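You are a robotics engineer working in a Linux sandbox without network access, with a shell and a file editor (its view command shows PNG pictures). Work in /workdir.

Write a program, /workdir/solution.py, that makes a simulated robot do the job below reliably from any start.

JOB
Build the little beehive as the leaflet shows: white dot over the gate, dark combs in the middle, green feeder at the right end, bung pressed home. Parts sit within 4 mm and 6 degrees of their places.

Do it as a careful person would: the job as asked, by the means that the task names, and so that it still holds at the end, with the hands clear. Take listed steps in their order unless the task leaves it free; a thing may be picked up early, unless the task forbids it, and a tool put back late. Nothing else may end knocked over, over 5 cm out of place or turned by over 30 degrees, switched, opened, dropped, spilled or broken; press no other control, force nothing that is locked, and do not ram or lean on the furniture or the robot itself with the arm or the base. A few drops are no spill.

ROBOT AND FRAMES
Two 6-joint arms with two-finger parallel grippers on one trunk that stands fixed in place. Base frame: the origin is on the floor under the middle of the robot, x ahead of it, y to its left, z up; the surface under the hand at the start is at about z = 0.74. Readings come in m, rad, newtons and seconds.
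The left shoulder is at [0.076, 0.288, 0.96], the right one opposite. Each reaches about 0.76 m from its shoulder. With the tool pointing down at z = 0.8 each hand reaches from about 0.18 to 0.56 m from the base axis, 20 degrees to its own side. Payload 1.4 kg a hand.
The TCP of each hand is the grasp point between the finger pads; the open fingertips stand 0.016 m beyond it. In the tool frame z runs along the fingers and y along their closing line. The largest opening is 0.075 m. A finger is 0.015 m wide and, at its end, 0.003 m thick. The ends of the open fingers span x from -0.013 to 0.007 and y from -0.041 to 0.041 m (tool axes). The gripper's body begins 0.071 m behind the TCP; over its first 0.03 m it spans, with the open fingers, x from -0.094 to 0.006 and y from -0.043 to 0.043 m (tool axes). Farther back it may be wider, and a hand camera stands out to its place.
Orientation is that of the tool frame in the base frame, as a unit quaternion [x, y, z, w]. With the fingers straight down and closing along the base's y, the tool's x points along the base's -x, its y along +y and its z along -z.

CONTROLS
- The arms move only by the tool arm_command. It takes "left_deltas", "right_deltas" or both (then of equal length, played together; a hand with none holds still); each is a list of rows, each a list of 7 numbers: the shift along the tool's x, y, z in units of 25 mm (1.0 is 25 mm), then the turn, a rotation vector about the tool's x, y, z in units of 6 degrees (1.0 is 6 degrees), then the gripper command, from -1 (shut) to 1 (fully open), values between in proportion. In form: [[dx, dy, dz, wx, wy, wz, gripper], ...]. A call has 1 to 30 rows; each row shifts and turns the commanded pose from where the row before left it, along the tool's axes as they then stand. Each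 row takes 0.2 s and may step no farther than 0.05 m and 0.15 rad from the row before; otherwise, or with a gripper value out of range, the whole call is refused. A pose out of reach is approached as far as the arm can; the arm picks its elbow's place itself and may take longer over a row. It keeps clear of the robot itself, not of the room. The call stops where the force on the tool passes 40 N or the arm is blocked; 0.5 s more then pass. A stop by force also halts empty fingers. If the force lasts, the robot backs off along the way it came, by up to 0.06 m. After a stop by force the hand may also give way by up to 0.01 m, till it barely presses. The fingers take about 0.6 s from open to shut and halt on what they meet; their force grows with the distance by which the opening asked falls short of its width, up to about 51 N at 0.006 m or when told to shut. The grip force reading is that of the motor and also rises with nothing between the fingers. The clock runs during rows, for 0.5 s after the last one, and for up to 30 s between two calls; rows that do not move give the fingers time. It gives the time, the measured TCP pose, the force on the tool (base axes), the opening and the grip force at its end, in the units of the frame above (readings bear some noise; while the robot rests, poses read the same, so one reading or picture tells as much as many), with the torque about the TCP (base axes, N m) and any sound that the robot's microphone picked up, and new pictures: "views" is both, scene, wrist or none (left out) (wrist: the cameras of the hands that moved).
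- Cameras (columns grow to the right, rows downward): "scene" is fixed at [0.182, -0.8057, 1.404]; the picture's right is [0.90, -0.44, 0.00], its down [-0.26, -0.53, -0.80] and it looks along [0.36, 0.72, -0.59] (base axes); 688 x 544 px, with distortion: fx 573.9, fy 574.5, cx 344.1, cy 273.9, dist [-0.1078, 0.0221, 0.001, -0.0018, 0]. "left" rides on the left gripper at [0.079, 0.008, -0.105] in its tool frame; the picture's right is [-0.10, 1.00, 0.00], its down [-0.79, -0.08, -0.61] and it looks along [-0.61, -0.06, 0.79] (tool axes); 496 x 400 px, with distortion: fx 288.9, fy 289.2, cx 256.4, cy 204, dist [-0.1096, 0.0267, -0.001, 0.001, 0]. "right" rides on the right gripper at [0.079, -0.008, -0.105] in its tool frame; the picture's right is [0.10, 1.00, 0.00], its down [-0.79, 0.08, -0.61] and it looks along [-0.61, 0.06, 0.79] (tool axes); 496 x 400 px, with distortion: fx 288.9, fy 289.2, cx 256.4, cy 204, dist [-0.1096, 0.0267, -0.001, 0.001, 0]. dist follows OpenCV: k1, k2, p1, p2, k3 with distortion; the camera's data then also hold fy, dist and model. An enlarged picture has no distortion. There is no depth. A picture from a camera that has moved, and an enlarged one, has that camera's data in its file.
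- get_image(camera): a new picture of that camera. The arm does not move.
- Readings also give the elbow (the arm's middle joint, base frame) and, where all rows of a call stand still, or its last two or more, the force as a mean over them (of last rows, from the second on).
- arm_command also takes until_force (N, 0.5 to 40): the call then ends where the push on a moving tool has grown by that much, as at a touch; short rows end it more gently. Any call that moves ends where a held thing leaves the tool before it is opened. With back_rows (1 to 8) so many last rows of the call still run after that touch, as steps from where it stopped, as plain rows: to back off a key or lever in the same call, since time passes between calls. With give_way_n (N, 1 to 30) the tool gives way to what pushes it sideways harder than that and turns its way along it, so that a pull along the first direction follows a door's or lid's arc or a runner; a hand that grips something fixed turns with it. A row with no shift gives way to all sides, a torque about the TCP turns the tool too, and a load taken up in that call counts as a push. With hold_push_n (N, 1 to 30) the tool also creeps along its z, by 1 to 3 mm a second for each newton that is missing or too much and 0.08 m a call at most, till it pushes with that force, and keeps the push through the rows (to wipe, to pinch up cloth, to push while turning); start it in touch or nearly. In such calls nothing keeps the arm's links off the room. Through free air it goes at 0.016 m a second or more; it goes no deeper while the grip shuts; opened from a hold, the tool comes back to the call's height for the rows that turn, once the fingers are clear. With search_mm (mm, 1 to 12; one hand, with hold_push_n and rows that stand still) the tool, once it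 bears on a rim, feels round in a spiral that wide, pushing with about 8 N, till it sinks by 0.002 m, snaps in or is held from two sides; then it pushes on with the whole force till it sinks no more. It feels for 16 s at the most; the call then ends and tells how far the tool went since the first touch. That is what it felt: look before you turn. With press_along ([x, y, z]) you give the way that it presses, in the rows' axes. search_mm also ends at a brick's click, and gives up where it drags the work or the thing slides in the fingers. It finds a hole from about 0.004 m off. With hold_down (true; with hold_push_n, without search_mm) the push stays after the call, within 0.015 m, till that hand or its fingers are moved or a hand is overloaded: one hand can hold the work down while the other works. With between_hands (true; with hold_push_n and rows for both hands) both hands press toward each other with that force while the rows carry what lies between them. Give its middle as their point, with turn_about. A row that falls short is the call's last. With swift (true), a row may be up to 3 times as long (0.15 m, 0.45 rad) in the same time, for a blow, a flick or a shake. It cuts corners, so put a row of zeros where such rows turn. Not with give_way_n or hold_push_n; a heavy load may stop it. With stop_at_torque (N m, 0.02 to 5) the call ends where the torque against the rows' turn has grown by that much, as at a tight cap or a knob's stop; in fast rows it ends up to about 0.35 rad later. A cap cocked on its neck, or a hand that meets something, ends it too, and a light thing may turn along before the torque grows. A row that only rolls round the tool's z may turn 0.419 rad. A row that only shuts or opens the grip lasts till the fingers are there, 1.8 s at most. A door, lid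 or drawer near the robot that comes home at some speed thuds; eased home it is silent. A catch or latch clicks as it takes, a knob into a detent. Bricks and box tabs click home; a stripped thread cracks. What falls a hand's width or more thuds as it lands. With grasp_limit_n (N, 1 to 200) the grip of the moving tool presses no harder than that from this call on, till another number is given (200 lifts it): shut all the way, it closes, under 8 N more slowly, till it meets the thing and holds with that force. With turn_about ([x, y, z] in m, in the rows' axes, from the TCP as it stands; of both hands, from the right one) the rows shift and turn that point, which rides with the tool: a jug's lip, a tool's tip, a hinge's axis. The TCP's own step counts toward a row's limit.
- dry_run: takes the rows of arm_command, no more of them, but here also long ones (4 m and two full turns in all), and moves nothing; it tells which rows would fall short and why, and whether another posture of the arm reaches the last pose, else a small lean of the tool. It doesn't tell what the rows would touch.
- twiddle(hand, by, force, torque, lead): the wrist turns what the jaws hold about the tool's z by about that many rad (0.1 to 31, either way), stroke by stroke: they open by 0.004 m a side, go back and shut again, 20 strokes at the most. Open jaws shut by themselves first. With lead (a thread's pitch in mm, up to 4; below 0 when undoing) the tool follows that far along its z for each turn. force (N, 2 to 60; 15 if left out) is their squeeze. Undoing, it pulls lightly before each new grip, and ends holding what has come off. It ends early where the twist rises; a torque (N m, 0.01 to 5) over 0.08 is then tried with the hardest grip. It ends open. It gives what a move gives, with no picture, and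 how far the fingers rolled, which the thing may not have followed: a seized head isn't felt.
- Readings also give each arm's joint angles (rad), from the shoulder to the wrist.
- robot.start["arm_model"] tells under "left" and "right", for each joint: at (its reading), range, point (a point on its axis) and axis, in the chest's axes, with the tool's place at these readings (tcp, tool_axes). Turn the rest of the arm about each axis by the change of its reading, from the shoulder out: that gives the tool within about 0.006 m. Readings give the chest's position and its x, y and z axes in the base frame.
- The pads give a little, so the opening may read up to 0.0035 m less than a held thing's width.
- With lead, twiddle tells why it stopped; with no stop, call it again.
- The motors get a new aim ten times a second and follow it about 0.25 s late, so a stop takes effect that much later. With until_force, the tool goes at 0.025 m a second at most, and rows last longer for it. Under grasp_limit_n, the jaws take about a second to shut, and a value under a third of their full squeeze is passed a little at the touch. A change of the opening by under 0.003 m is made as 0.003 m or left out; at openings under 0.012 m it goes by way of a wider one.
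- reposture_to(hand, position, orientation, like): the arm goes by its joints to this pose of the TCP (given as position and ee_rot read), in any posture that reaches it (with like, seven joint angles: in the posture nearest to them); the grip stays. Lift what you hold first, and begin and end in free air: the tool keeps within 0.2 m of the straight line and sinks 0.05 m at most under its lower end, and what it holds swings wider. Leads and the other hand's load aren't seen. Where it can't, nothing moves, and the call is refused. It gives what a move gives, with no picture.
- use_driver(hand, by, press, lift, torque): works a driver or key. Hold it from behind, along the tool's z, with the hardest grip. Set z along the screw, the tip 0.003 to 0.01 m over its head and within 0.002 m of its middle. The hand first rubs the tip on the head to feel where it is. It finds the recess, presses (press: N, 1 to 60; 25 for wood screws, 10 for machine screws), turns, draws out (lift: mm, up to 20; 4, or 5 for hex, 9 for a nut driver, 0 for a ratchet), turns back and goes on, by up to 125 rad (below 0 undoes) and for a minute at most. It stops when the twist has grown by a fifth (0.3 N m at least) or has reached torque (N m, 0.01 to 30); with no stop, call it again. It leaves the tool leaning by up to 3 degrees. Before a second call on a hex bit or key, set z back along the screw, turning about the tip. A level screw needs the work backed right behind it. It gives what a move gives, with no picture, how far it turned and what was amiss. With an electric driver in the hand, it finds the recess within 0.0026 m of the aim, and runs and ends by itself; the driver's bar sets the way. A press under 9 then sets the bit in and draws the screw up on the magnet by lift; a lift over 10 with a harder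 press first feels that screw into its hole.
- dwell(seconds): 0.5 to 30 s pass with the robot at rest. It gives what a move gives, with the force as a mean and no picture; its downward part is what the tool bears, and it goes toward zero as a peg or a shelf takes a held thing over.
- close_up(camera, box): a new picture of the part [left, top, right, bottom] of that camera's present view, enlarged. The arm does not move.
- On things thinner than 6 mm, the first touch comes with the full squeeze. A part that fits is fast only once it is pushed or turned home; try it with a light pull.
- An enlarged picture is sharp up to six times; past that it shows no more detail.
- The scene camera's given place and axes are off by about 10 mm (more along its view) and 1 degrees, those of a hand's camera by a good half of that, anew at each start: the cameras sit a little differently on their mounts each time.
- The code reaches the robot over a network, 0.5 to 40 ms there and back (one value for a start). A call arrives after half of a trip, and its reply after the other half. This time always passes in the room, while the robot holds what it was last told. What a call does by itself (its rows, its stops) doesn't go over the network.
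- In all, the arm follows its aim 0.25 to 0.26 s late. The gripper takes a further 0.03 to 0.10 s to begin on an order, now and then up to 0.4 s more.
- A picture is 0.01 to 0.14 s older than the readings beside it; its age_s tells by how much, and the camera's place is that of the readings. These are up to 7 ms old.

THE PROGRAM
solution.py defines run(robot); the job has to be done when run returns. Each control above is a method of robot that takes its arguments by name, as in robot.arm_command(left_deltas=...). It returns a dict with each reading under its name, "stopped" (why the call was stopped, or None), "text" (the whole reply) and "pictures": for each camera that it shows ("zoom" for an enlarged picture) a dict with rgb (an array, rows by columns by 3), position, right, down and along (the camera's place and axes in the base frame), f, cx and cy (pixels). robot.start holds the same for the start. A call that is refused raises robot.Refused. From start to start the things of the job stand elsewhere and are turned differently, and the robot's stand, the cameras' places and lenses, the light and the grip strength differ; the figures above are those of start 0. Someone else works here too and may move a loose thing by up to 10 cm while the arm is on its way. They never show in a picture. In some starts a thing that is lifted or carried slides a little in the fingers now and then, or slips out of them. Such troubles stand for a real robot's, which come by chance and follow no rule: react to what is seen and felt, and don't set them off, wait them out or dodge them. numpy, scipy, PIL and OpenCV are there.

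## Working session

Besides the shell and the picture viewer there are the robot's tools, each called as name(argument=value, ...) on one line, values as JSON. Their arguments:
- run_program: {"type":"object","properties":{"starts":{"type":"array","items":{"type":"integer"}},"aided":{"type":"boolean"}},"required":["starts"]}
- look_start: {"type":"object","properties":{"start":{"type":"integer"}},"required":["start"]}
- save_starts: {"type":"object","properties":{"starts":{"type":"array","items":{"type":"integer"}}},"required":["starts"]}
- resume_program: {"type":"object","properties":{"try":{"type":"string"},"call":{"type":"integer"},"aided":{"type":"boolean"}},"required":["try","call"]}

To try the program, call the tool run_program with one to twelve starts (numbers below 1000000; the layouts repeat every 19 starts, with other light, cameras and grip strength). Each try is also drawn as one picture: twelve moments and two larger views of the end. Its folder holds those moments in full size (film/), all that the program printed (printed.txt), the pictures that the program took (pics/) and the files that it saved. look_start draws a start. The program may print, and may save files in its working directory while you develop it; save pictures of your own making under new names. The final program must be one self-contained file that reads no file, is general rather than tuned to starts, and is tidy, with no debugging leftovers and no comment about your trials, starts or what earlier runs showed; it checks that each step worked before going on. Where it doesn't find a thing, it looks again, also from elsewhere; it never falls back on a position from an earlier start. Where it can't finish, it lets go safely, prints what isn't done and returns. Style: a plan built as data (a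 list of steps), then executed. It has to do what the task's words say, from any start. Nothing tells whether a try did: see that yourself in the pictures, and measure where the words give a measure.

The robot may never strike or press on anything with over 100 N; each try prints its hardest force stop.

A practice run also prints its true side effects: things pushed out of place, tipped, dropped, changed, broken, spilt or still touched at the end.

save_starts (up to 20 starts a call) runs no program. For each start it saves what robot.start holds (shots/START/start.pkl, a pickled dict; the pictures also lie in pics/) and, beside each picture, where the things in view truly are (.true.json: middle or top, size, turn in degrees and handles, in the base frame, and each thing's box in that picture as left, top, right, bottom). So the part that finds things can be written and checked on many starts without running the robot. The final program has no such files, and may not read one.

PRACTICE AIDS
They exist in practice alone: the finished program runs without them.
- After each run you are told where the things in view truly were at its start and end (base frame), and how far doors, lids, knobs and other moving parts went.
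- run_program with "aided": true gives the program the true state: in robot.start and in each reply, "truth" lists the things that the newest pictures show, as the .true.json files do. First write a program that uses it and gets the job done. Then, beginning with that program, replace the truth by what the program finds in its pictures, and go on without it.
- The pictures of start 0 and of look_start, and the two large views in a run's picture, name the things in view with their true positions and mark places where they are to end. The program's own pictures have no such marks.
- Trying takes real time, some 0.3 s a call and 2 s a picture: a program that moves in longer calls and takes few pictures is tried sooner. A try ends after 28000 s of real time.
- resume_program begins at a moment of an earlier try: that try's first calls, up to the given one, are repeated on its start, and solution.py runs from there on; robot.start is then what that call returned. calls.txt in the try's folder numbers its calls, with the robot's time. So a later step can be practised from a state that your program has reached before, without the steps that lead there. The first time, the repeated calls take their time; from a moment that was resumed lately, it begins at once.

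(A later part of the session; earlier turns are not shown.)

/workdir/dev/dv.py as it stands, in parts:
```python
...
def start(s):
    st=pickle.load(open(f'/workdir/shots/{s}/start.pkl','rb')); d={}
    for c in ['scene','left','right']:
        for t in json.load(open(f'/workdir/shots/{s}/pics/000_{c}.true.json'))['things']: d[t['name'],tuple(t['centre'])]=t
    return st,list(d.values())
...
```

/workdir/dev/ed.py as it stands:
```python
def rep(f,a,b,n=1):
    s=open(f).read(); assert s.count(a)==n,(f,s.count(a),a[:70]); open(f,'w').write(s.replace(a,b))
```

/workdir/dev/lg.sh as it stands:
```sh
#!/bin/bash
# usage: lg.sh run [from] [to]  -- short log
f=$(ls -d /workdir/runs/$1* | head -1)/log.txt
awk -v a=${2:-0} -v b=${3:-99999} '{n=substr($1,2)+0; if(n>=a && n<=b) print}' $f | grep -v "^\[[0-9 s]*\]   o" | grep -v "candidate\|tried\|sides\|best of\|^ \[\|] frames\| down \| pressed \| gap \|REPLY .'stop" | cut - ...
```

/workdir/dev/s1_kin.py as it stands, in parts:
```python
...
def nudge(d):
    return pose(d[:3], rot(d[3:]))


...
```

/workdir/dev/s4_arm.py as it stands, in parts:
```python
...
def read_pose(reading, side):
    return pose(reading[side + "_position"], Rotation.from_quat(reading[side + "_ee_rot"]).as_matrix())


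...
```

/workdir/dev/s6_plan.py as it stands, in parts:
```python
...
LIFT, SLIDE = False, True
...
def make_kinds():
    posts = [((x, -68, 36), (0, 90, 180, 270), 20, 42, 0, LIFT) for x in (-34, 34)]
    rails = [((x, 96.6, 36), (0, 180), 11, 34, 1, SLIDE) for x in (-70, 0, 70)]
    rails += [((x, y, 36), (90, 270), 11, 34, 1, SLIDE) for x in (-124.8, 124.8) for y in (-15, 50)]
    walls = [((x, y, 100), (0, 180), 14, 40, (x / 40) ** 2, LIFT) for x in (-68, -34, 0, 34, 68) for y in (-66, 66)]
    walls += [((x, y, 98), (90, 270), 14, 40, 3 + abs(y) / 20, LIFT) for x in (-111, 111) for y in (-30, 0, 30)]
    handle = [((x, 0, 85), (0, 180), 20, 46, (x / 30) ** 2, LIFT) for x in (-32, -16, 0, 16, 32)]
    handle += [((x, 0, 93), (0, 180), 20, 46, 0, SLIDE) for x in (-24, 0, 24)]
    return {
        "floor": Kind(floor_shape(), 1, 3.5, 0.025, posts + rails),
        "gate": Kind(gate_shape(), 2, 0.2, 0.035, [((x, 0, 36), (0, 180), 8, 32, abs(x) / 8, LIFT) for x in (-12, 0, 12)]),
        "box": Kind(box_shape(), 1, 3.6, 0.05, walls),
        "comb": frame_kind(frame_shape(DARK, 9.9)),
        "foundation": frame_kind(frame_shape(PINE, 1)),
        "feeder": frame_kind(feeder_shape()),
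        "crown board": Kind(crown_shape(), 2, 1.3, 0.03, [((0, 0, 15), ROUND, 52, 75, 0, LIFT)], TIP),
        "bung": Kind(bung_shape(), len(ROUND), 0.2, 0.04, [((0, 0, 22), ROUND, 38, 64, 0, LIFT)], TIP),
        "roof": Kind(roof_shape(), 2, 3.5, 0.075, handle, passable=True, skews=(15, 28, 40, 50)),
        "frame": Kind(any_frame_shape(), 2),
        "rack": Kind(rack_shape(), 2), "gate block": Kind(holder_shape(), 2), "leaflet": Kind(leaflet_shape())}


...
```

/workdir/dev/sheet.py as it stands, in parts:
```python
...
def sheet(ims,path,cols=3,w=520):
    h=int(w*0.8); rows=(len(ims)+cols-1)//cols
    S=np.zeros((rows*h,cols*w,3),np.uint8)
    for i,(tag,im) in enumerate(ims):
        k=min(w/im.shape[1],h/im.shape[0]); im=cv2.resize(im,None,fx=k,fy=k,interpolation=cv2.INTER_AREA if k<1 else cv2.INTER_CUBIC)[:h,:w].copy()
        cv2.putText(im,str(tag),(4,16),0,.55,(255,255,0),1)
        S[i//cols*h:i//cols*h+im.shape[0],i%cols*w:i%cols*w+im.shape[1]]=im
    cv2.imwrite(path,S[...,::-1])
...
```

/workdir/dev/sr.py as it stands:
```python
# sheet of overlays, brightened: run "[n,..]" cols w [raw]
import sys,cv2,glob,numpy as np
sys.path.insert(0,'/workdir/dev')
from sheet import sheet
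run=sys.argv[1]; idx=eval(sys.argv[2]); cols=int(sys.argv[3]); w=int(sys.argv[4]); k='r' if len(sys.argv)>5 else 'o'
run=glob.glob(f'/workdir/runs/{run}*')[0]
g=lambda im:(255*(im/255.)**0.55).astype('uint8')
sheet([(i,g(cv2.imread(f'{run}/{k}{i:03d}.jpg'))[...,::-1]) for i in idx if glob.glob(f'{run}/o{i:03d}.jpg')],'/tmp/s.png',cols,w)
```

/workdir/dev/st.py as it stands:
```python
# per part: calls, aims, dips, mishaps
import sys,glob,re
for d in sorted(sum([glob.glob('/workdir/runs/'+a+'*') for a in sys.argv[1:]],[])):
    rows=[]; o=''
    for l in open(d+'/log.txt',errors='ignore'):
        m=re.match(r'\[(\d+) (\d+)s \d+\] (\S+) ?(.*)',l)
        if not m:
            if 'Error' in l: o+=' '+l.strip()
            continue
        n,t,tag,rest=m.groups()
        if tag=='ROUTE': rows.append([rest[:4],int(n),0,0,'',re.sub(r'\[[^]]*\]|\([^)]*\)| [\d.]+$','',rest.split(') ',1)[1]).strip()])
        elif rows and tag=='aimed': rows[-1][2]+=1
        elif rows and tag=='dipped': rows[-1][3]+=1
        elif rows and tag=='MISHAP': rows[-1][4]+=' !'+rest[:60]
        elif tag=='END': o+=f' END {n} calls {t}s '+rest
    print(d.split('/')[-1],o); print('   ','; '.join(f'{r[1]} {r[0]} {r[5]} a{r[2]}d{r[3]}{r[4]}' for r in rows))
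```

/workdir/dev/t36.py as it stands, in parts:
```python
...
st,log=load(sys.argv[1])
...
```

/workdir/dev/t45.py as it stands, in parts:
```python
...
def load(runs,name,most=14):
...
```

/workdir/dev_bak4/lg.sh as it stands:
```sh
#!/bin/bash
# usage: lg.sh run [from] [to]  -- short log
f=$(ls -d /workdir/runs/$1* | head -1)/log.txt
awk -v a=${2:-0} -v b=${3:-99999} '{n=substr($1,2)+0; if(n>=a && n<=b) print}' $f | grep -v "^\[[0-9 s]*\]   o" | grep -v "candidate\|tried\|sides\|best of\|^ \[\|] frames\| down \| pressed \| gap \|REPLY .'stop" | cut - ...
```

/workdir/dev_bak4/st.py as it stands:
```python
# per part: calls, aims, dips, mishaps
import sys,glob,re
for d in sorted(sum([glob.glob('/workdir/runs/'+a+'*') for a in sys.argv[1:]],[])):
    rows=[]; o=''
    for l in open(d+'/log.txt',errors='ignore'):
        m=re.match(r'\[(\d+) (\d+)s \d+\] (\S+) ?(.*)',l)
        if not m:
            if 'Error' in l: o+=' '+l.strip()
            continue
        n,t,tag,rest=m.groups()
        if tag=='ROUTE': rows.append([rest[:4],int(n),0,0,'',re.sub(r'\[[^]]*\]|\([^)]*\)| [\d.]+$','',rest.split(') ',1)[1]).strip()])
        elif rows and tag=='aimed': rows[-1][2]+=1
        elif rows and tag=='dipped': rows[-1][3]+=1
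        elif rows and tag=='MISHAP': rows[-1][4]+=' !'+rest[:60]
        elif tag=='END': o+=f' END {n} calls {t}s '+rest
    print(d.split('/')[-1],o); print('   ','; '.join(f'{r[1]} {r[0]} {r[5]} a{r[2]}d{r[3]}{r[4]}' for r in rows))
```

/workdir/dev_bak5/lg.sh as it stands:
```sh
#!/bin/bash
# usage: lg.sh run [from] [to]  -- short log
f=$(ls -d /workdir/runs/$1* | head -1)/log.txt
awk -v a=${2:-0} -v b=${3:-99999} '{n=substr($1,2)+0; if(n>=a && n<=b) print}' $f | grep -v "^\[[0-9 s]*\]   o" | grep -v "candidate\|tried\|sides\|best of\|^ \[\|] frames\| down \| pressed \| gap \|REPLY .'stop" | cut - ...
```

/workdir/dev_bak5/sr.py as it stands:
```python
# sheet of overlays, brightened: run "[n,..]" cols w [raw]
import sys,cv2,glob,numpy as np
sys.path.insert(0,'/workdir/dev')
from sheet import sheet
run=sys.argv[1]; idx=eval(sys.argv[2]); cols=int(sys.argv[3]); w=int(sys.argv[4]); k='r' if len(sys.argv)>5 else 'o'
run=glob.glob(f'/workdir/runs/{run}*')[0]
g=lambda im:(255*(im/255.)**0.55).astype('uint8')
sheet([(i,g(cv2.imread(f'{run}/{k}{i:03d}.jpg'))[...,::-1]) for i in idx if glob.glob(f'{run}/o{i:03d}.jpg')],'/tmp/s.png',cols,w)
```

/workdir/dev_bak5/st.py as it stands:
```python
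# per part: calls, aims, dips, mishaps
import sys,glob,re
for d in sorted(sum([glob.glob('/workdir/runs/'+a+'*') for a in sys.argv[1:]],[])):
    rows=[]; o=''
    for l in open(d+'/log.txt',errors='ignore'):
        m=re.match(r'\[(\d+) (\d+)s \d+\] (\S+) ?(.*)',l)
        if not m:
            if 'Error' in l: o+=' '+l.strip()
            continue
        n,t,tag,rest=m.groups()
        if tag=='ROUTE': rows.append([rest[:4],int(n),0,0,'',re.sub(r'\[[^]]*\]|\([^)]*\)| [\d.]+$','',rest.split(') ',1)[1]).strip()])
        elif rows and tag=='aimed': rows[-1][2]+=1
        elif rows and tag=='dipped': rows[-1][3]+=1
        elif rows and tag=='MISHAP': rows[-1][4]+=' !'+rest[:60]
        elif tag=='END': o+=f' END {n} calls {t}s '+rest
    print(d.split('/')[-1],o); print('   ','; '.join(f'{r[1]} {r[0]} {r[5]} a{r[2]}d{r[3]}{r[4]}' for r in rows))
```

```bash
cd /workdir/dev; cat sheet.py; python3 - <<'E'
import pickle,numpy as np,glob,json
from sheet import sheet
np.set_printoptions(precision=2,suppress=True)
R=[]
for s in range(100,160):
    st=pickle.load(open(f'/workdir/shots/{s}/start.pkl','rb'))
    p=st['pictures']['scene']; d=np.linalg.norm(np.array(p['position'])-[.6,.05,.76]); R.append((d,s,p))
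    print(s,s%19,np.array(p['position']),f'd{d:.2f} el{np.degrees(np.arcsin(-p["along"][2])):.0f}',p['f'],end=' | ' if s%2==0 else '\n')
R.sort(key=lambda r:-r[0])
sheet([(s,p['rgb']) for d,s,p in R[:12]],'/tmp/s.png',4,450)
E
```

```text
import pickle,sys,cv2,numpy as np
def sheet(ims,path,cols=3,w=520):
    h=int(w*0.8); rows=(len(ims)+cols-1)//cols
    S=np.zeros((rows*h,cols*w,3),np.uint8)
    for i,(tag,im) in enumerate(ims):
        k=min(w/im.shape[1],h/im.shape[0]); im=cv2.resize(im,None,fx=k,fy=k,interpolation=cv2.INTER_AREA if k<1 else cv2.INTER_CUBIC)[:h,:w].copy()
        cv2.putText(im,str(tag),(4,16),0,.55,(255,255,0),1)
        S[i//cols*h:i//cols*h+im.shape[0],i%cols*w:i%cols*w+im.shape[1]]=im
    cv2.imwrite(path,S[...,::-1])
if __name__=='__main__':
    L=[l for l in pickle.load(open(sys.argv[1]+'/log.pkl','rb')) if l['kind']=='pic']
    idx=eval(sys.argv[2]); 
    sheet([(f"{i} {L[i]['cam']} {L[i]['tag']}",L[i]['pic']['rgb']) for i in idx if i<len(L)],'/tmp/s.png',int(sys.argv[3]) if len(sys.argv)>3 else 3,int(sys.argv[4]) if len(sys.argv)>4 else 520)
    print(len(L))
100 5 [0.23 0.69 1.66] d1.17 el52 489.6 | 101 6 [-0.13 -0.52  1.95] d1.51 el55 660.1
102 7 [ 0.28 -0.46  1.72] d1.13 el56 578.0 | 103 8 [ 0.31 -0.52  1.76] d1.19 el60 572.8
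104 9 [ 0.08 -0.41  1.72] d1.19 el59 510.0 | 105 10 [-0.11  1.43  2.03] d2.00 el43 660.1
106 11 [-0.06 -1.09  2.16] d1.92 el49 660.1 | 107 12 [0.27 0.03 1.96] d1.24 el73 505.1
108 13 [ 0.07 -0.74  1.62] d1.28 el47 491.2 | 109 14 [ 0.01 -0.75  1.25] d1.11 el27 530.4
110 15 [0.24 0.02 1.87] d1.17 el78 504.3 | 111 16 [ 0.21 -0.    1.94] d1.24 el73 528.6
112 17 [0.27 0.63 1.61] d1.08 el49 505.2 | 113 18 [ 0.37 -0.58  1.72] d1.17 el58 496.7
114 0 [-0.06 -0.8   1.83] d1.52 el48 660.1 | 115 1 [0.16 0.22 1.83] d1.17 el72 477.2
116 2 [0.29 0.73 1.63] d1.15 el50 469.7 | 117 3 [-0.86  1.38  2.05] d2.36 el32 660.1
118 4 [ 0.11 -0.45  1.71] d1.18 el60 483.7 | 119 5 [-0.95  1.29  2.16] d2.43 el35 660.1
120 6 [ 0.17 -0.73  1.4 ] d1.10 el37 581.3 | 121 7 [ 0.17 -0.03  1.88] d1.21 el73 472.5
122 8 [ 0.29 -0.63  1.69] d1.19 el51 554.8 | 123 9 [ 0.13 -0.57  1.63] d1.17 el50 598.4
124 10 [ 0.04 -0.39  1.71] d1.18 el51 601.8 | 125 11 [ 0.28 -0.68  1.59] d1.15 el52 572.9
126 12 [ 0.26 -0.72  1.67] d1.24 el50 517.0 | 127 13 [-0.01 -0.85  1.98] d1.64 el52 640.8
128 14 [-0.   -0.12  2.17] d1.54 el72 645.3 | 129 15 [0.35 0.87 1.42] d1.08 el39 469.6
130 16 [ 0.29 -0.51  1.79] d1.21 el59 534.3 | 131 17 [ 0.28 -0.66  1.64] d1.17 el50 545.7
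132 18 [ 0.29 -0.67  1.63] d1.17 el50 510.7 | 133 0 [-0.08 -1.27  1.95] d1.91 el40 660.1
134 1 [-0.39  0.84  2.19] d1.91 el50 660.1 | 135 2 [0.39 0.83 1.58] d1.15 el46 478.9
136 3 [ 0.4  -0.7   1.62] d1.16 el47 527.7 | 137 4 [ 0.4  -0.63  1.69] d1.17 el53 534.2
138 5 [ 0.05 -0.6   1.69] d1.26 el51 498.9 | 139 6 [-0.05 -0.73  1.85] d1.49 el49 660.1
140 7 [ 0.22 -0.4   1.75] d1.15 el58 500.4 | 141 8 [ 0.33 -0.66  1.65] d1.17 el50 557.4
142 9 [0.12 0.5  2.18] d1.56 el69 610.1 | 143 10 [-0.82  1.63  2.11] d2.52 el34 660.1
144 11 [-0.02 -1.09  2.17] d1.92 el50 660.1 | 145 12 [ 0.37 -0.08  1.98] d1.25 el83 502.7
146 13 [0.1  0.03 1.92] d1.26 el67 556.0 | 147 14 [ 0.19 -0.52  1.67] d1.14 el58 495.2
148 15 [0.37 0.59 1.72] d1.13 el59 422.3 | 149 16 [ 0.3  -0.72  1.6 ] d1.18 el45 549.5
150 17 [ 0.39 -0.64  1.68] d1.17 el55 513.8 | 151 18 [ 0.37 -0.73  1.6 ] d1.16 el48 503.9
152 0 [ 0.36 -0.85  1.41] d1.14 el37 559.0 | 153 1 [ 0.04 -0.95  1.79] d1.54 el45 660.1
154 2 [ 0.14 -0.71  1.44] d1.11 el40 568.2 | 155 3 [ 0.27 -0.61  1.67] d1.17 el50 524.9
156 4 [ 0.34 -0.54  1.74] d1.17 el58 527.8 | 157 5 [-0.68  1.62  2.06] d2.40 el32 660.1
158 6 [ 0.   -0.93  1.66] d1.46 el39 660.1 | 159 7 [ 0.14 -0.42  1.7 ] d1.15 el54 552.7
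```

View /tmp/s.png

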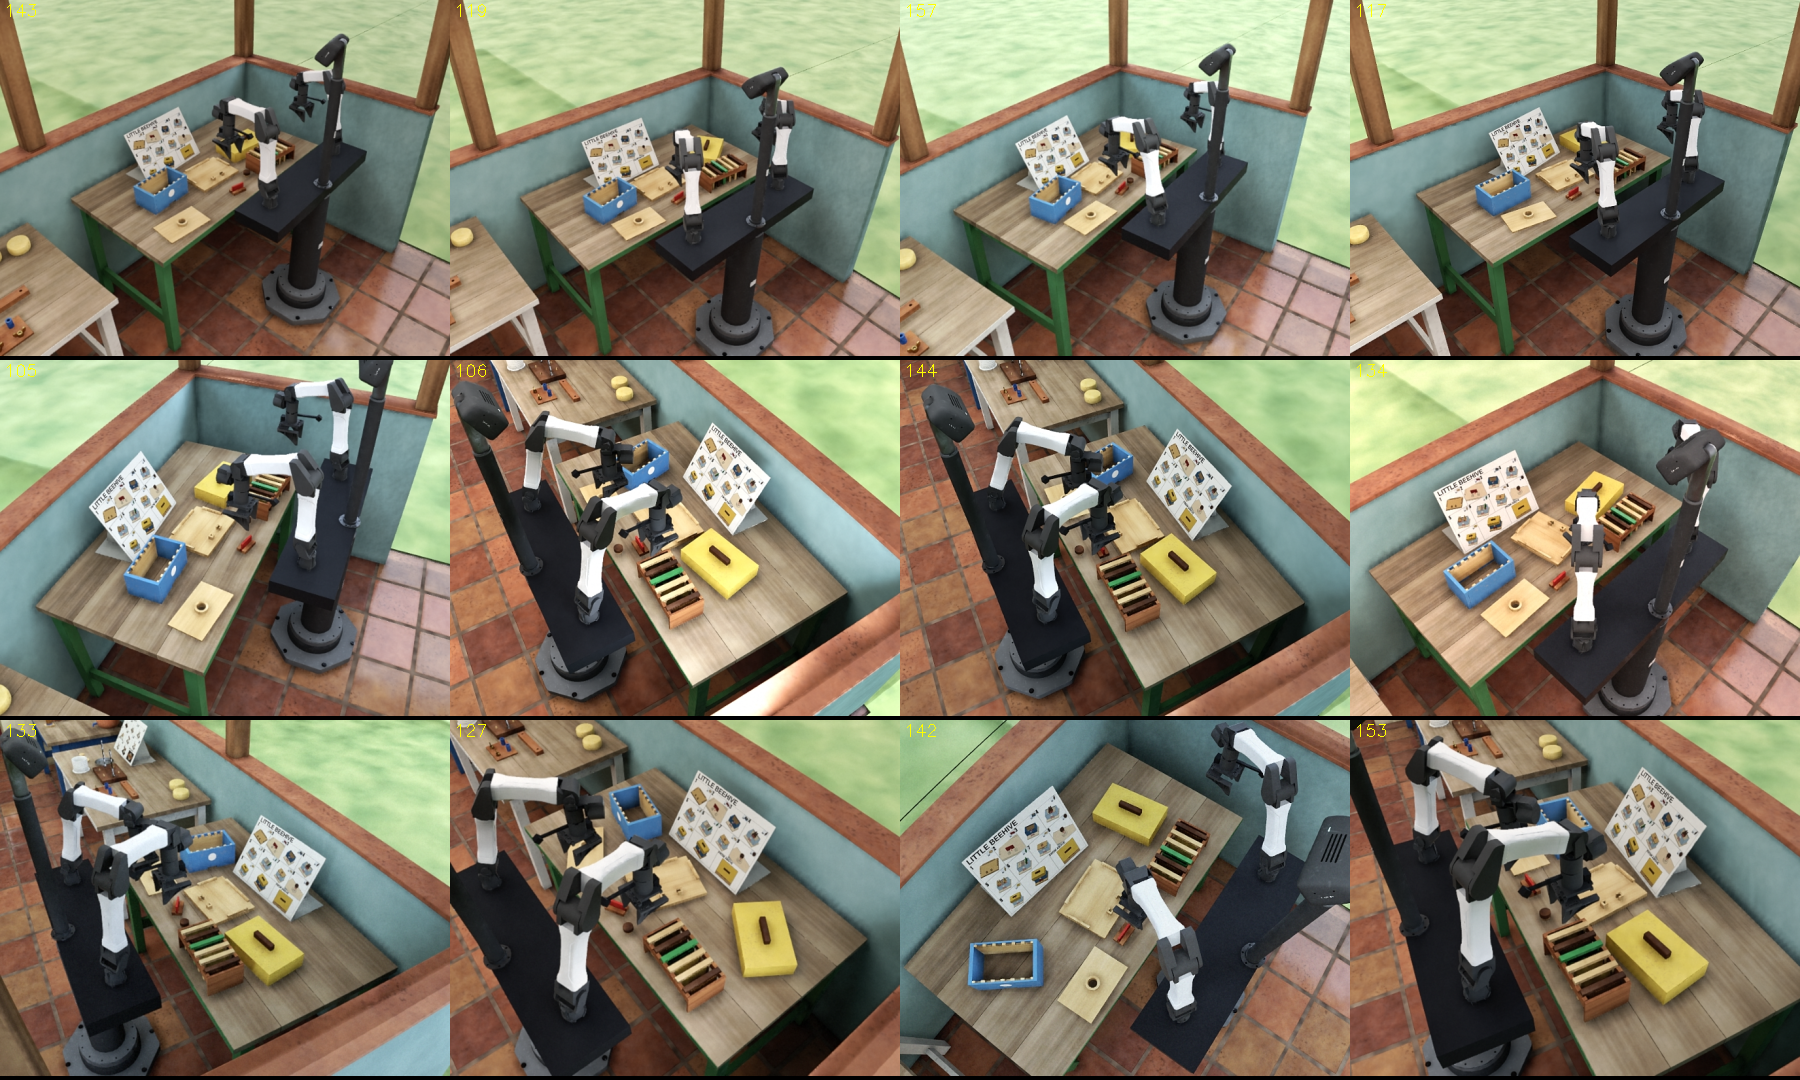

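```bash
cd /workdir/dev; ./lg.sh 023_start65 0 400 | cut -c1-170 | head -50; awk '{n=substr($1,2)+0; if(n>=28 && n<=60) print}' ../runs/023_start65/log.txt | grep "  o[0-9]\|best" | cut -c1-200; cat t40.py
```

```text
[26 79s 120] FOUND  box 3,-0[10] roo 5,0 rac 4,0 com 4,0 fou 4,0 fou 4,0 fee 4,0 com 4,0 fou 4,0 flo 3,-0[88] cro 3,-0 gat 3,-0 gat 3,-0 bun 4,0
[26 79s 171] ROUTE floor (663,51,740,-88) r54[ 34 -68]>(685,68,740,-55)l45[-34 -68]>(615,-25,740,-46) 11.7
[33 119s 201] at grasp [ 0.5  0.1  0.3  0.1 -0.2  0. ]
[41 133s 228] MISHAP stopped in row 6 (right hand): the arm was blocked; the commanded pose is now the measured one
[42 136s 232] MISHAP stopped in row 11 (right hand): the arm was blocked; the commanded pose is now the measured one
[42 136s 232] ROUTE floor (678,61,787,-54) NONE 11.7
[42 136s 232] MISHAP the floor is out of reach
[42 136s 232] ROUTE floor (678,61,787,-54) NONE 11.7
[42 136s 232] MISHAP the floor is out of reach
[42 136s 233] ROUTE floor (678,61,787,-54) NONE 11.7
[42 136s 233] MISHAP the floor is out of reach
[42 136s 233] ROUTE floor (678,61,787,-54) NONE 11.7
[42 136s 233] MISHAP the floor is out of reach
[42 136s 233] ROUTE floor (678,61,787,-54) NONE 11.7
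[42 136s 233] MISHAP the floor is out of reach
[42 136s 234] ROUTE floor (678,61,787,-54) NONE 11.7
[42 136s 234] MISHAP the floor is out of reach
[42 136s 234] ROUTE floor (678,61,787,-54) NONE 11.7
[42 136s 234] MISHAP the floor is out of reach
[42 136s 234] ROUTE floor (678,61,787,-54) NONE 11.7
[42 136s 234] MISHAP the floor is out of reach
[42 136s 235] ROUTE floor (678,61,787,-54) NONE 11.7
[42 136s 235] MISHAP the floor is out of reach
[42 136s 235] ROUTE floor (678,61,787,-54) NONE 11.7
[42 136s 235] MISHAP the floor is out of reach
[42 136s 236] ROUTE floor (678,61,787,-54) NONE 11.7
[42 136s 236] MISHAP the floor is out of reach
[42 136s 237] END ['floor', 'gate', 'box', 'comb', 'comb', 'foundation', 'foundation', 'foundation', 'feeder', 'crown board', 'bung', 'roof']
[42 136s 237] robot calls took 146
[30 113s 197]   o15  righ[ 5.9  1.5  2.  -0.   0.5 -0.4] 
[37 123s 209]   o17 flo:0.9/342/0.8 righ[-2.5  1.7 -0.1 -0.1 -0.6  0.3] 
[40 130s 224]   o19 flo:0.5/287/0.4 righ[-3.4 -2.  -1.2  0.4 -0.6  0.1] 
[40 130s 224] best of floor [3.3] 231 [ 0.   0.1  0.1  0.   0.  -0. ]
[40 130s 225] best of floor [8.4] 477 [  2.   -6.6 -13.  -10.7  -0.5  -0.4]
[40 130s 225]   o21 flo:0.8/231/0.4 
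from lab import *
import glob
run=glob.glob(f'/workdir/runs/{sys.argv[1]}*')[0] if (sys:=__import__('sys')) else 0
a,b=int(sys.argv[2]),int(sys.argv[3]); names=sys.argv[4].split(',')
st,log=pickle.load(open(run+'/log.pkl','rb'))
off=int(sys.argv[5]) if len(sys.argv)>5 else 0
for i,(n,k,r) in enumerate(log,1+off):
    if a<=i<=b:
        h='left' if 'left_deltas' in k else 'right'
        s=f"{i} {n[:7]} {len(k.get(h+'_deltas',[]))}"
        if n=='arm_command': s+=f" {h[0]} {np.array(r[h+'_position'])*1e3} F{np.array(r[h+'_wrist_force'])} gap {r[h+'_finger_gap']*1e3:.1f} {r['stopped'] or ''}"
        for t in r.get('truth') or []:
            if NM.get(t['name']) in names and (t['name'] not in('comb frame','foundation frame') or t['centre'][2]>.8 or len(sys.argv)>6): s+=f" | {NM[t['name']]} {np.array(t['centre'])*1e3} y{t['yaw']} t{t['tilt']}"
        print(s)
```

```bash
cd /workdir/dev; python3 st.py 023 | cut -c1-220
```

```text
023_start62  END 1114 calls 1967s ['box']
    29 floo l25> a0d0; 50 gate l35> a1d1; 73 box  l35> a0d0 !the box is not where it was; 82 box  l54> a1d1; 113 comb r54> a9d13 !the comb does not go in; 193 comb > a4d8; 230 comb l62> a5d7; 286 comb r54> a4d5; 350 foun
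023_start64  END 479 calls 920s []
    27 floo l12> a0d0 !the fingers missed the floor; 40 floo l12> a0d0 !the floor is not where it was; 48 floo l25> a0d0; 68 gate l12> a1d1; 95 box  l45> a1d1; 122 comb r70> a2d3; 154 comb l35> a2d2; 190 foun l70> a2d3; 
023_start65  END 42 calls 136s ['floor', 'gate', 'box', 'comb', 'comb', 'foundation', 'foundation', 'foundation', 'feeder', 'crown board', 'bung', 'roof']
    26 floo r54>l45> a0d0 !stopped in row 6 (right hand): the arm was blocked; the comm !stopped in row 11 (right hand): the arm was blocked; the com; 42 floo NONE a0d0 !the floor is out of reach; 42 floo NONE a0d0 !the 
023_start66  END 456 calls 944s []
    37 floo l12> a0d0; 56 gate l25> a0d0 !the floor is not where it was; 75 gate > a1d1; 91 box  l35> a1d1; 120 comb r54> a2d2; 155 comb r54> a2d3; 190 foun r62> a0d0 !stopped in row 5 (right hand): the held thing left t
023_start67  END 554 calls 1043s []
    28 floo l35> a0d0; 51 gate l35> a6d11; 110 box  l35> a1d1; 141 comb r54> a2d3; 176 comb l25> a2d2; 214 foun r54> a2d2; 247 foun l45> a2d2; 285 foun l25> a2d2; 315 feed l35> a2d2; 356 crow l25> a1d2; 385 bung l25> a1d
023_start92  END 459 calls 911s []
    29 floo l54> a0d0; 55 gate l54> a1d2; 86 box  l70> a2d1; 122 comb r70> a2d3; 155 comb r70> a2d3; 188 foun r70> a2d2; 219 foun r70> a2d3; 249 foun r70> a2d2; 282 feed r54> a2d2; 317 crow l70> a1d1; 345 bung r62> a2d2 
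```

```bash
cd /workdir/dev; export OMP_NUM_THREADS=1 OPENBLAS_NUM_THREADS=1; python3 t40.py 023_start65 29 42 floor | cut -c1-200; python3 sr.py 023_start65 "[17,18,21,22]" 2 700; grep -h "ROUTE floor" ../runs/0{19,20,21,22,23}*/log.txt | grep -v NONE | cut -c1-150
```

```text
29 get_ima 0 | floor [664.  54. 758.] y-88.0 t0
30 close_u 0 | floor [664.  54. 758.] y-88.0 t0
31 arm_com 6 r [596.   20.1 822.9] F[-0.3 -0.9 -0.7] gap 42.1  | floor [664.  54. 758.] y-88.0 t0
32 arm_com 8 r [597.1  20.4 791.1] F[-2.  -0.8  0.9] gap 42.1  | floor [664.  54. 758.] y-88.0 t0
33 arm_com 6 r [596.1  20.  786.5] F[-2.6 -1.1 -0.2] gap 42.1  | floor [664.  54. 758.] y-88.0 t0
34 arm_com 3 r [596.   20.2 786.6] F[-0.2  1.1 -0.3] gap 19.8  | floor [664.  54. 758.] y-88.0 t0
35 arm_com 9 r [592.6  17.3 799. ] F[ 2.1  3.3 -6.2] gap 19.8  | floor [659.  50. 764.] y-88.0 t2
36 get_ima 0 | floor [659.  50. 764.] y-88.0 t2
37 close_u 0 | floor [659.  50. 764.] y-88.0 t2
38 arm_com 19 r [655.9   0.1 823. ] F[ 2.2  1.  -4.1] gap 19.8  | floor [695.  62. 777.] y-57.0 t10
39 get_ima 0 | floor [695.  62. 777.] y-57.0 t10
40 close_u 0 | floor [695.  62. 777.] y-57.0 t10
41 arm_com 6 r [651.3   4.6 813.8] F[ 0.5  1.  -0.6] gap 19.8 stopped in row 6 (right hand): the arm was blocked; the commanded pose is now the measured one | floor [689.  71. 772.] y-54.0 t8
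42 arm_com 11 r [646.7   2.5 849. ] F[ 0.5  1.2 -0.7] gap 19.8 stopped in row 11 (right hand): the arm was blocked; the commanded pose is now the measured one | floor [678.  64. 794.] y-54.0 t21
[27 79s 121] ROUTE floor (615,42,740,-83) l25[-34 -68]>(604,11,740,-79) 0.3
[27 75s 113] ROUTE floor (664,52,740,-88) l35[-34 -68]>(647,77,740,-74)l35[-34 -68]>(618,-29,740,-44) 10.3
[48 130s 161] ROUTE floor (652,77,740,-74) l35[-34 -68]>(618,-29,740,-44) 0.5
[28 76s 125] ROUTE floor (604,-12,740,-16) l35[-34 -68]>(551,-72,740,-98) 0.5
[42 142s 170] ROUTE floor (604,-12,740,-16) r25[-34 -68]>(551,-72,740,-98) 0.9
[25 64s 106] ROUTE floor (672,2,740,84) r35s[-70  97]>(659,-44,740,14)r35s[-125  -15]>(607,-46,740,-72) 13.5
[40 108s 141] ROUTE floor (664,-37,740,17) l35s[-70  97]>(653,-32,740,-13)r45[-34 -68]>(607,-46,740,-72) 11.5
[60 154s 180] ROUTE floor (664,-24,740,-10) r54[-34 -68]>(607,-46,740,-72) 1.3
[27 79s 124] ROUTE floor (610,14,740,-86) l35[-34 -68]>(568,-27,740,-98) 0.5
[29 84s 129] ROUTE floor (615,55,740,-80) l35[ 34 -68]>(545,4,740,160) 0.8
[25 68s 110] ROUTE floor (655,8,741,-95) l45[ 34 -68]>(651,-13,740,-158)l45[ 34 -68]>(609,-29,740,130) 11.3
[48 141s 177] ROUTE floor (653,-20,741,-159) l45[ 34 -68]>(609,-29,740,130) 1.0
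[26 69s 103] ROUTE floor (699,102,740,-97) l54[-34 -68]>(672,-2,740,-63) 3.8
[29 86s 204] ROUTE floor (609,53,740,-88) l25[-34 -68]>(572,27,740,-75) 0.3
[27 77s 141] ROUTE floor (582,209,740,-84) l12[-34 -68]>(542,179,740,-77) 0.1
[40 140s 181] ROUTE floor (595,200,740,-90) l12[-34 -68]>(542,179,740,-77) 0.1
[48 156s 199] ROUTE floor (651,208,740,-86) l25[-34 -68]>(542,179,740,-77) 0.3
[26 79s 171] ROUTE floor (663,51,740,-88) r54[ 34 -68]>(685,68,740,-55)l45[-34 -68]>(615,-25,740,-46) 11.7
[37 113s 212] ROUTE floor (538,98,740,-85) l12[ 34 -68]>(535,21,740,159) 0.6
[28 89s 188] ROUTE floor (556,176,740,-94) l35[-34 -68]>(518,171,740,110) 0.9
[29 79s 143] ROUTE floor (699,107,740,-96) l54[-34 -68]>(666,9,740,-62) 3.1grep: ../runs/022*/log.txt: No such file or directory
```

View /tmp/s.png

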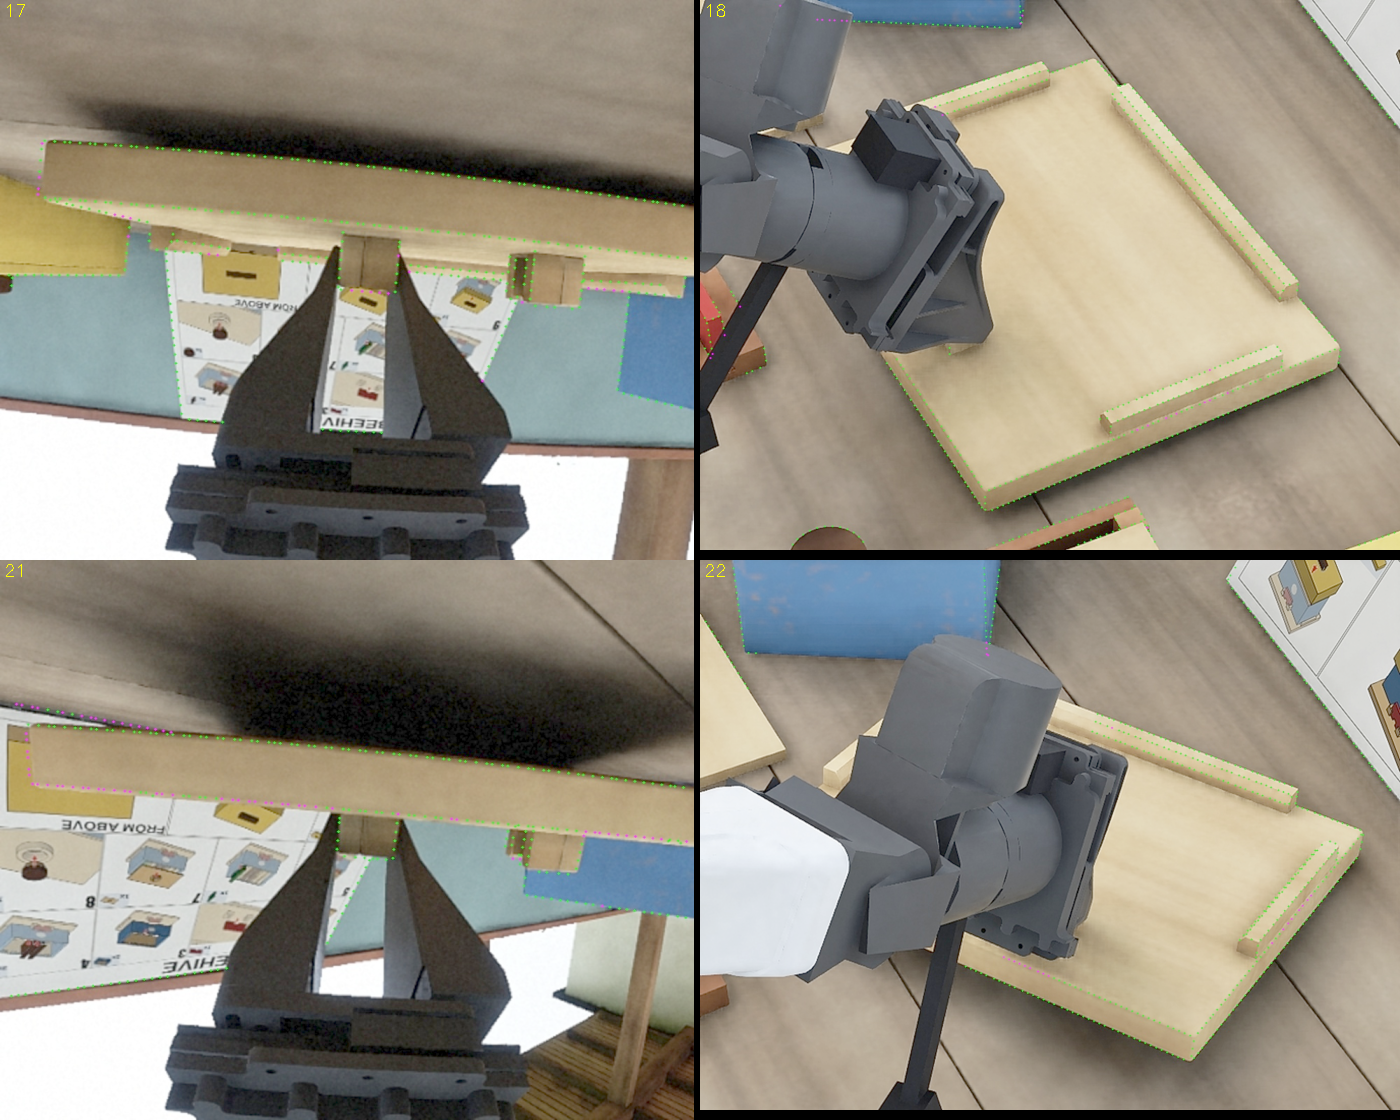

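```bash
cd /workdir/dev; export OMP_NUM_THREADS=1 OPENBLAS_NUM_THREADS=1; cat t36.py; python3 t36.py 023_start65 35 42 | cut -c1-220; grep -h "blocked" ../runs/02*/log.txt | cut -c1-200; python3 - <<'E'
import pickle,glob,numpy as np
for d in sorted(glob.glob('/workdir/runs/02[013]*')):
    try: st,log=pickle.load(open(d+'/log.pkl','rb'))
    except Exception: continue
    o={}
    for n,k,r in log:
        for t in r.get('truth') or []:
            o[t['name']]=max(o.get(t['name'],0),t['tilt'])
    print(d[-12:],{k.split()[-1][:5]:v for k,v in o.items() if v>3})
E
```

```text
from lab import *
import sys,glob,re
def load(run): return pickle.load(open(glob.glob('/workdir/runs/'+run+'*')[0]+'/log.pkl','rb'))
st,log=load(sys.argv[1])
if len(sys.argv)>4:
    st,l0=load(sys.argv[4]); log=l0[:int(sys.argv[5])]+log
a,b=int(sys.argv[2]),int(sys.argv[3])
cmd={h:read_pose(st,h) for h in SIDE}
for n,(name,k,r) in enumerate(log,1):
    for h in SIDE:
        rows=k.get(h+'_deltas')
        if rows:
            cs=[]
            for row in rows: cmd[h]=cmd[h]@nudge(np.r_[np.array(row[:3])*.025,np.array(row[3:6])*math.radians(6)]); cs.append(cmd[h])
            T=read_pose(r,h); q=joints_of(h,r[h+'_joint angles'])
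            if r['stopped']: cmd[h]=T
            if a<=n<=b: print(n,h[0],len(rows),'p',T[:3,3]*1e3,'q',np.round(q*1e3).astype(int),'lead',np.round((ik(h,cs[-2])[0]-q)*1e3).astype(int),'rest',np.round((ik(h,cs[-1])[0]-q)*1e3).astype(int),'F',np.array(r[h+'_wrist_force']),r[h+'_finger_gap'],(r['stopped'] or '')[:18],r.get('heard',''))
35 r 9 p [592.6  17.3 799. ] q [ 628 1014 1297  -44  454  435] lead [ -1 -63 -40 -76  14   4] rest [ -1 -47 -32 -84  14   5] F [ 2.1  3.3 -6.2] 0.0198  
38 r 19 p [655.9   0.1 823. ] q [ 433 1082 1136 -108 -145  -44] lead [  2 -16 -35 -72 -31  -5] rest [  5 -37 -26 -81 -24   1] F [ 2.2  1.  -4.1] 0.0198  
41 r 6 p [651.3   4.6 813.8] q [ 431 1089 1192 -199 -192  -58] lead [   5  -42  -24 -105  -34    6] rest [  5 -42 -32 -95 -27  12] F [ 0.5  1.  -0.6] 0.0198 stopped in row 6 ( 
42 r 11 p [646.7   2.5 849. ] q [ 431 1007 1183  -84 -192  -65] lead [  3 -64 -49 -84 -19  12] rest [  3 -43 -40 -94 -19  12] F [ 0.5  1.2 -0.7] 0.0198 stopped in row 11  
[173 349s 359] MISHAP stopped in row 8 (left hand): the arm was blocked; the commanded pose is now the measured one
[98 237s 284] MISHAP stopped in row 8 (left hand): the arm was blocked; the commanded pose is now the measured one
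[140 301s 357] MISHAP stopped in row 5 (left hand): the arm was blocked; the commanded pose is now the measured one
[104 229s 281] MISHAP stopped in row 8 (left hand): the arm was blocked; the commanded pose is now the measured one
[423 766s 916] MISHAP stopped in row 10 (right hand): the arm was blocked; the commanded pose is now the measured one
[424 769s 918] MISHAP stopped in row 7 (right hand): the arm was blocked; the commanded pose is now the measured one
[107 235s 280] MISHAP stopped in row 9 (left hand): the arm was blocked; the commanded pose is now the measured one
[108 238s 283] MISHAP stopped in row 7 (left hand): the arm was blocked; the commanded pose is now the measured one
[127 281s 322] MISHAP stopped in row 8 (left hand): the arm was blocked; the commanded pose is now the measured one
[128 284s 324] MISHAP stopped in row 7 (left hand): the arm was blocked; the commanded pose is now the measured one
[152 319s 356] MISHAP stopped in row 8 (left hand): the arm was blocked; the commanded pose is now the measured one
[192 380s 426] MISHAP stopped in row 6 (left hand): the arm was blocked; the commanded pose is now the measured one
[41 133s 228] MISHAP stopped in row 6 (right hand): the arm was blocked; the commanded pose is now the measured one
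[42 136s 232] MISHAP stopped in row 11 (right hand): the arm was blocked; the commanded pose is now the measured one
[387 763s 910] MISHAP stopped in row 14 (right hand): the arm was blocked (hand on something outside); the commanded pose is now the measured one
/020_start44 {'roof': 5}
/020_start46 {'box': 37, 'frame': 11}
/020_start51 {}
/020_start55 {}
/021_start57 {'feede': 4}
/021_start59 {'gate': 5, 'box': 5, 'frame': 4, 'feede': 17, 'bung': 5}
/021_start60 {'box': 4, 'roof': 8}
/021_start73 {'floor': 5, 'box': 9, 'frame': 88}
/023_start62 {'frame': 4, 'feede': 4, 'roof': 6}
/023_start64 {}
/023_start65 {'floor': 21}
/023_start66 {}
/023_start67 {}
/023_start92 {'floor': 16, 'box': 4}
```

```bash
cd /workdir/dev; export OMP_NUM_THREADS=1 OPENBLAS_NUM_THREADS=1; cat > t52.py <<'E'
from lab import *
import glob
R=[]
for d in sorted(glob.glob('/workdir/runs/02[0-9]*')):
    try: st,log=pickle.load(open(d+'/log.pkl','rb'))
    except Exception: continue
    if not open(d+'/log.txt').readline().startswith(('[3 ','[4 ','[2 ','[5 ')): continue
    cmd={h:read_pose(st,h) for h in SIDE}
    for n,(name,k,r) in enumerate(log,1):
        for h in SIDE:
            rows=k.get(h+'_deltas')
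            if rows:
                for row in rows: cmd[h]=cmd[h]@nudge(np.r_[np.array(row[:3])*.025,np.array(row[3:6])*math.radians(6)])
                T=read_pose(r,h); a,b=gap(cmd[h],T)
                R.append((a*1e3,b*1e3,d[-11:],n,len(rows),(r['stopped'] or '')[11:60],r[h+'_finger_gap']))
                if r['stopped']: cmd[h]=T
print('stopped')
for r in R:
    if r[5]: print('%.0f %.0f'%r[:2],*r[2:])
print('largest free')
for r in sorted([r for r in R if not r[5]],key=lambda r:-r[0])[:25]: print('%.0f %.0f'%r[:2],*r[2:])
for r in sorted([r for r in R if not r[5]],key=lambda r:-r[1])[:8]: print('%.0f %.0f'%r[:2],*r[2:])
E
python3 t52.py
```

```text
stopped
93 175 020_start51 173 8 row 8 (left hand): the arm was blocked; the comma 0.0138
237 937 020_start55 125 30 row 10 (left hand): the held thing left the tool; 0.0
22 21 020_start55 138 8 row 7 (left hand): the held thing left the tool;  0.0
92 237 021_start59 98 8 row 8 (left hand): the arm was blocked; the comma 0.0138
70 174 021_start59 140 5 row 5 (left hand): the arm was blocked; the comma 0.0138
87 191 021_start60 104 8 row 8 (left hand): the arm was blocked; the comma 0.0139
131 301 021_start60 423 10 row 10 (right hand): the arm was blocked; the com 0.0218
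87 178 021_start60 424 7 row 7 (right hand): the arm was blocked; the comm 0.0218
103 264 021_start73 107 9 row 9 (left hand): the arm was blocked; the comma 0.0138
79 183 021_start73 108 7 row 7 (left hand): the arm was blocked; the comma 0.0138
31 55 021_start73 113 7 row 5 (left hand): the held thing left the tool;  0.0
108 270 021_start73 127 8 row 8 (left hand): the arm was blocked; the comma 0.0138
88 205 021_start73 128 7 row 7 (left hand): the arm was blocked; the comma 0.0138
87 213 021_start73 152 8 row 8 (left hand): the arm was blocked; the comma 0.0138
93 243 021_start73 192 6 row 6 (left hand): the arm was blocked; the comma 0.0138
3 13 023_start62 719 8 row 5 (left hand): the held thing left the tool;  0.005
1 9 023_start64 428 13 row 8 (left hand): the held thing left the tool;  0.0
65 169 023_start65 41 6 row 6 (right hand): the arm was blocked; the comm 0.0198
69 175 023_start65 42 11 row 11 (right hand): the arm was blocked; the com 0.0198
69 3 023_start66 197 15 row 5 (right hand): the held thing left the tool; 0.0
199 410 023_start66 339 30 row 8 (left hand): the held thing left the tool;  0.0
19 15 023_start92 387 25 row 14 (right hand): the arm was blocked (hand on 0.0
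largest free
82 201 021_start57 98 8  0.0139
78 176 020_start44 86 8  0.014
76 225 023_start92 409 30  0.0217
75 184 021_start60 60 6  0.0211
74 183 021_start73 35 6  0.0198
74 166 020_start55 122 8  0.0138
74 200 020_start46 129 8  0.0137
73 182 023_start92 406 13  0.0217
72 156 021_start60 36 6  0.0198
71 228 023_start92 101 30  0.0137
71 214 020_start55 73 30  0.0196
71 170 020_start55 70 6  0.0196
71 174 020_start46 37 6  0.0199
70 195 021_start73 88 8  0.0138
69 172 021_start57 38 6  0.0198
67 187 020_start55 590 9  0.0219
66 145 021_start59 39 6  0.0198
66 160 020_start46 218 3  0.0191
65 172 020_start46 55 6  0.0211
64 187 020_start51 824 6  0.0397
64 161 020_start55 150 8  0.0138
64 200 021_start60 105 30  0.0139
63 196 021_start73 38 28  0.0198
63 167 023_start65 35 9  0.0198
63 185 021_start57 41 7  0.0198
40 237 021_start59 454 25  0.0171
71 228 023_start92 101 30  0.0137
76 225 023_start92 409 30  0.0217
71 214 020_start55 73 30  0.0196
33 209 021_start59 491 5  0.0171
82 201 021_start57 98 8  0.0139
64 200 021_start60 105 30  0.0139
74 200 020_start46 129 8  0.0137
```

```bash
cd /workdir/dev; cat t32.py; cat ed.py; cat fake.py | head -70; cp -r /workdir/dev /workdir/dev_bak6
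```

```text
from fake import *
import os; os.chdir('/tmp')
for n in eval(sys.argv[1]):
    c=make(n); c.planner.map_table(Colours(c.overview,[]).table); print(round(c.room[0].local[0,3]+.25,3),end=" "); t=time.time(); c.choose_site(); print(n,fm(c.site),round(c.planner.best,1),c.planner.detail,round(time.time()-t),flush=True)
def rep(f,a,b,n=1):
    s=open(f).read(); assert s.count(a)==n,(f,s.count(a),a[:70]); open(f,'w').write(s.replace(a,b))
# kinematic stand-in: no pictures, friction dead band
from lab import *
from dv import start
import sys
class Ref(Exception): pass
class Fake:
    Refused=Ref
    def __init__(s,st):
        s.start=st; s.q={h:joints_of(h,st[h+'_joint angles']) for h in SIDE}; s.cmd={h:fk(h,s.q[h]) for h in SIDE}; s.gap={h:.075 for h in SIDE}; s.t=0; s.cell=None
    def arm_command(s,**k):
        for h in SIDE:
            a=s.cell.arms[h]
            for row in k.get(h+'_deltas',[]):
                assert np.linalg.norm(row[:3])<=2 and np.linalg.norm(row[3:6])*math.radians(6)<=.15
                s.cmd[h]=s.cmd[h]@nudge(np.r_[np.array(row[:3])*.025,np.array(row[3:6])*math.radians(6)]); aim=ik(h,s.cmd[h])[0]
                if a.held: aim=aim-a.effort(s.q[h],(a.servo.x[30]>0)*a.held.kind.weight*UP)
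                f=np.array([5,17,15,12,10,11])/1e3; s.q[h]=np.clip(s.q[h],aim-f,aim+f); s.t+=.2
                s.gap[h]=(row[6]+1)/2*.075 if row[6]>-1 else s.cell.width
        r={'stopped':None,'time_s':s.t,'heard':'snap' if s.cell.pressing else ''}
        for h in SIDE:
            q=s.q[h]; g=-SIDE[h]; T=fk(h,q)
            r.update({h+'_joint angles':[g*q[0],q[1],0,q[2],q[3],g*q[4]+math.pi/2,g*q[5]],h+'_position':T[:3,3],h+'_ee_rot':Rotation.from_matrix(T[:3,:3]).as_quat(),h+'_finger_gap':s.gap[h]})
        return r
class Blind(Lab):
    pressing=False; width=0
    def look(s,*a,**k): pass
    def keep(s): pass
    def close_on(s,arm,part,g,G): s.width=part.kind.width[g]; super().close_on(arm,part,g,G)
    def press_home(s,part): s.pressing=True; super().press_home(part); s.pressing=False
    def seat(s,part,step,support,place): super().seat(part,step,support,place); part.local=place
    def add(c,name,T,parent=None):
        p=c.expect(name); c.lost.remove(p); c.parts.append(p); p.parent=parent; p.T=T; p.sureness=np.inf
def make(n):
    st,T=start(n); f=Fake(st); c=f.cell=Blind(f); c.f=open(f'/tmp/fake{n}.txt','w'); c.snaps=[]
    for t in sorted(T,key=lambda t:t['name'] not in('frame rack','gate block')):
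        if t['name'] in NM and t['name']!='leaflet':
            k=NM[t['name']]; c.add(k,flat(*t['centre'][:2],t['foot_top_z'][0],math.radians(t['yaw'])),c.part('rack') if k in('comb','foundation','feeder') else c.part('gate block') if k=='gate' else None)
    c.add('leaflet',pickle.load(open('/tmp/leaf.pkl','rb'))[n])
    return c
if __name__=='__main__':
  import os; os.chdir('/tmp')
  for n in eval(sys.argv[1]):
    t=time.time()
    try:
        c=make(n)
        c.build(); c.finish()
        print(n,'ok',[s.name for s in c.steps if not c.done(s)],c.tap.n,round(time.time()-t),flush=True)
    except Exception: print(n,traceback.format_exc()[-900:])
```

```bash
cd /workdir/dev; export OMP_NUM_THREADS=1 OPENBLAS_NUM_THREADS=1; mkdir -p /tmp/A /tmp/B; cp *.py /tmp/A; cp *.py /tmp/B; cd /tmp/B; python3 - <<'E'
from ed import rep
rep('s6_plan.py',"(0, 90, 180, 270), 20, 42, 0, LIFT)","(0, 90, 180, 270), 20, 42, 0, SLIDE)")
E
for d in A B; do (cd /tmp/$d; sed -i "s/print(n,fm(c.site)/print(n,fm(c.site),show(c.part('floor'),c.planner.route(c.part('floor'),c.site))/; s/,c.planner.detail//" t32.py; timeout 570 python3 t32.py "range(10)" > /tmp/$d.txt 2>&1 &) ; done; sleep 560; cat /tmp/A.txt /tmp/B.txt
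```

```text
0.308 0 (567,-34,740,-99) l25[-34 -68]>(567,-34,740,-99) 22.4 39
0.25 1 (498,-32,740,82) r45[ 34 -68]>(498,-32,740,82) 11.6 49
0.315 2 (543,-6,740,162) l35[ 34 -68]>(543,-6,740,162) 22.1 33
0.336 3 (638,-4,740,134) l45[ 34 -68]>(656,-10,740,-156)l54[ 34 -68]>(638,-4,740,134) 50.4 26
0.345 4 (572,43,740,125) l35s[125  50]>(572,43,740,125) 37.2 36
0.312 5 (574,4,740,-97) l25[-34 -68]>(574,4,740,-97) 21.8 40
0.287 6 (577,29,740,-99) l25[-34 -68]>(577,29,740,-99) 35.2 27
0.312 7 (538,174,740,-80) l12[-34 -68]>(538,174,740,-80) 23.0 33
0.407 8 (614,-24,740,-43) l54[-34 -68]>(614,-24,740,-43) 39.1 24
0.253 9 (545,31,740,160) l12[ 34 -68]>(545,31,740,160) 17.7 41
0.308 0 (567,-34,740,-99) l25s[-34 -68]>(567,-34,740,-99) 22.4 39
0.25 1 (512,-32,740,79) r45s[ 34 -68]>(512,-32,740,79) 13.4 49
0.315 2 (544,-9,740,163) l35s[ 34 -68]>(544,-9,740,163) 22.2 33
0.336 3 (639,-3,740,133) l45s[ 34 -68]>(664,-11,740,-161)l54s[ 34 -68]>(639,-3,740,133) 50.6 26
0.345 4 (572,43,740,125) l35s[125  50]>(572,43,740,125) 37.2 35
0.312 5 (574,4,740,-97) l25s[-34 -68]>(574,4,740,-97) 21.8 42
0.287 6 (577,29,740,-99) l25s[-34 -68]>(577,29,740,-99) 35.2 29
0.312 7 (538,174,740,-80) l12s[-34 -68]>(538,174,740,-80) 23.0 30
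0.407 8 (619,-20,740,-47) l35s[-34 -68]>(661,79,740,-68)l35s[-34 -68]>(619,-20,740,-47) 44.2 26
0.253 9 (510,75,740,-93) l12s[-34 -68]>(510,75,740,-93) 19.7 42
```

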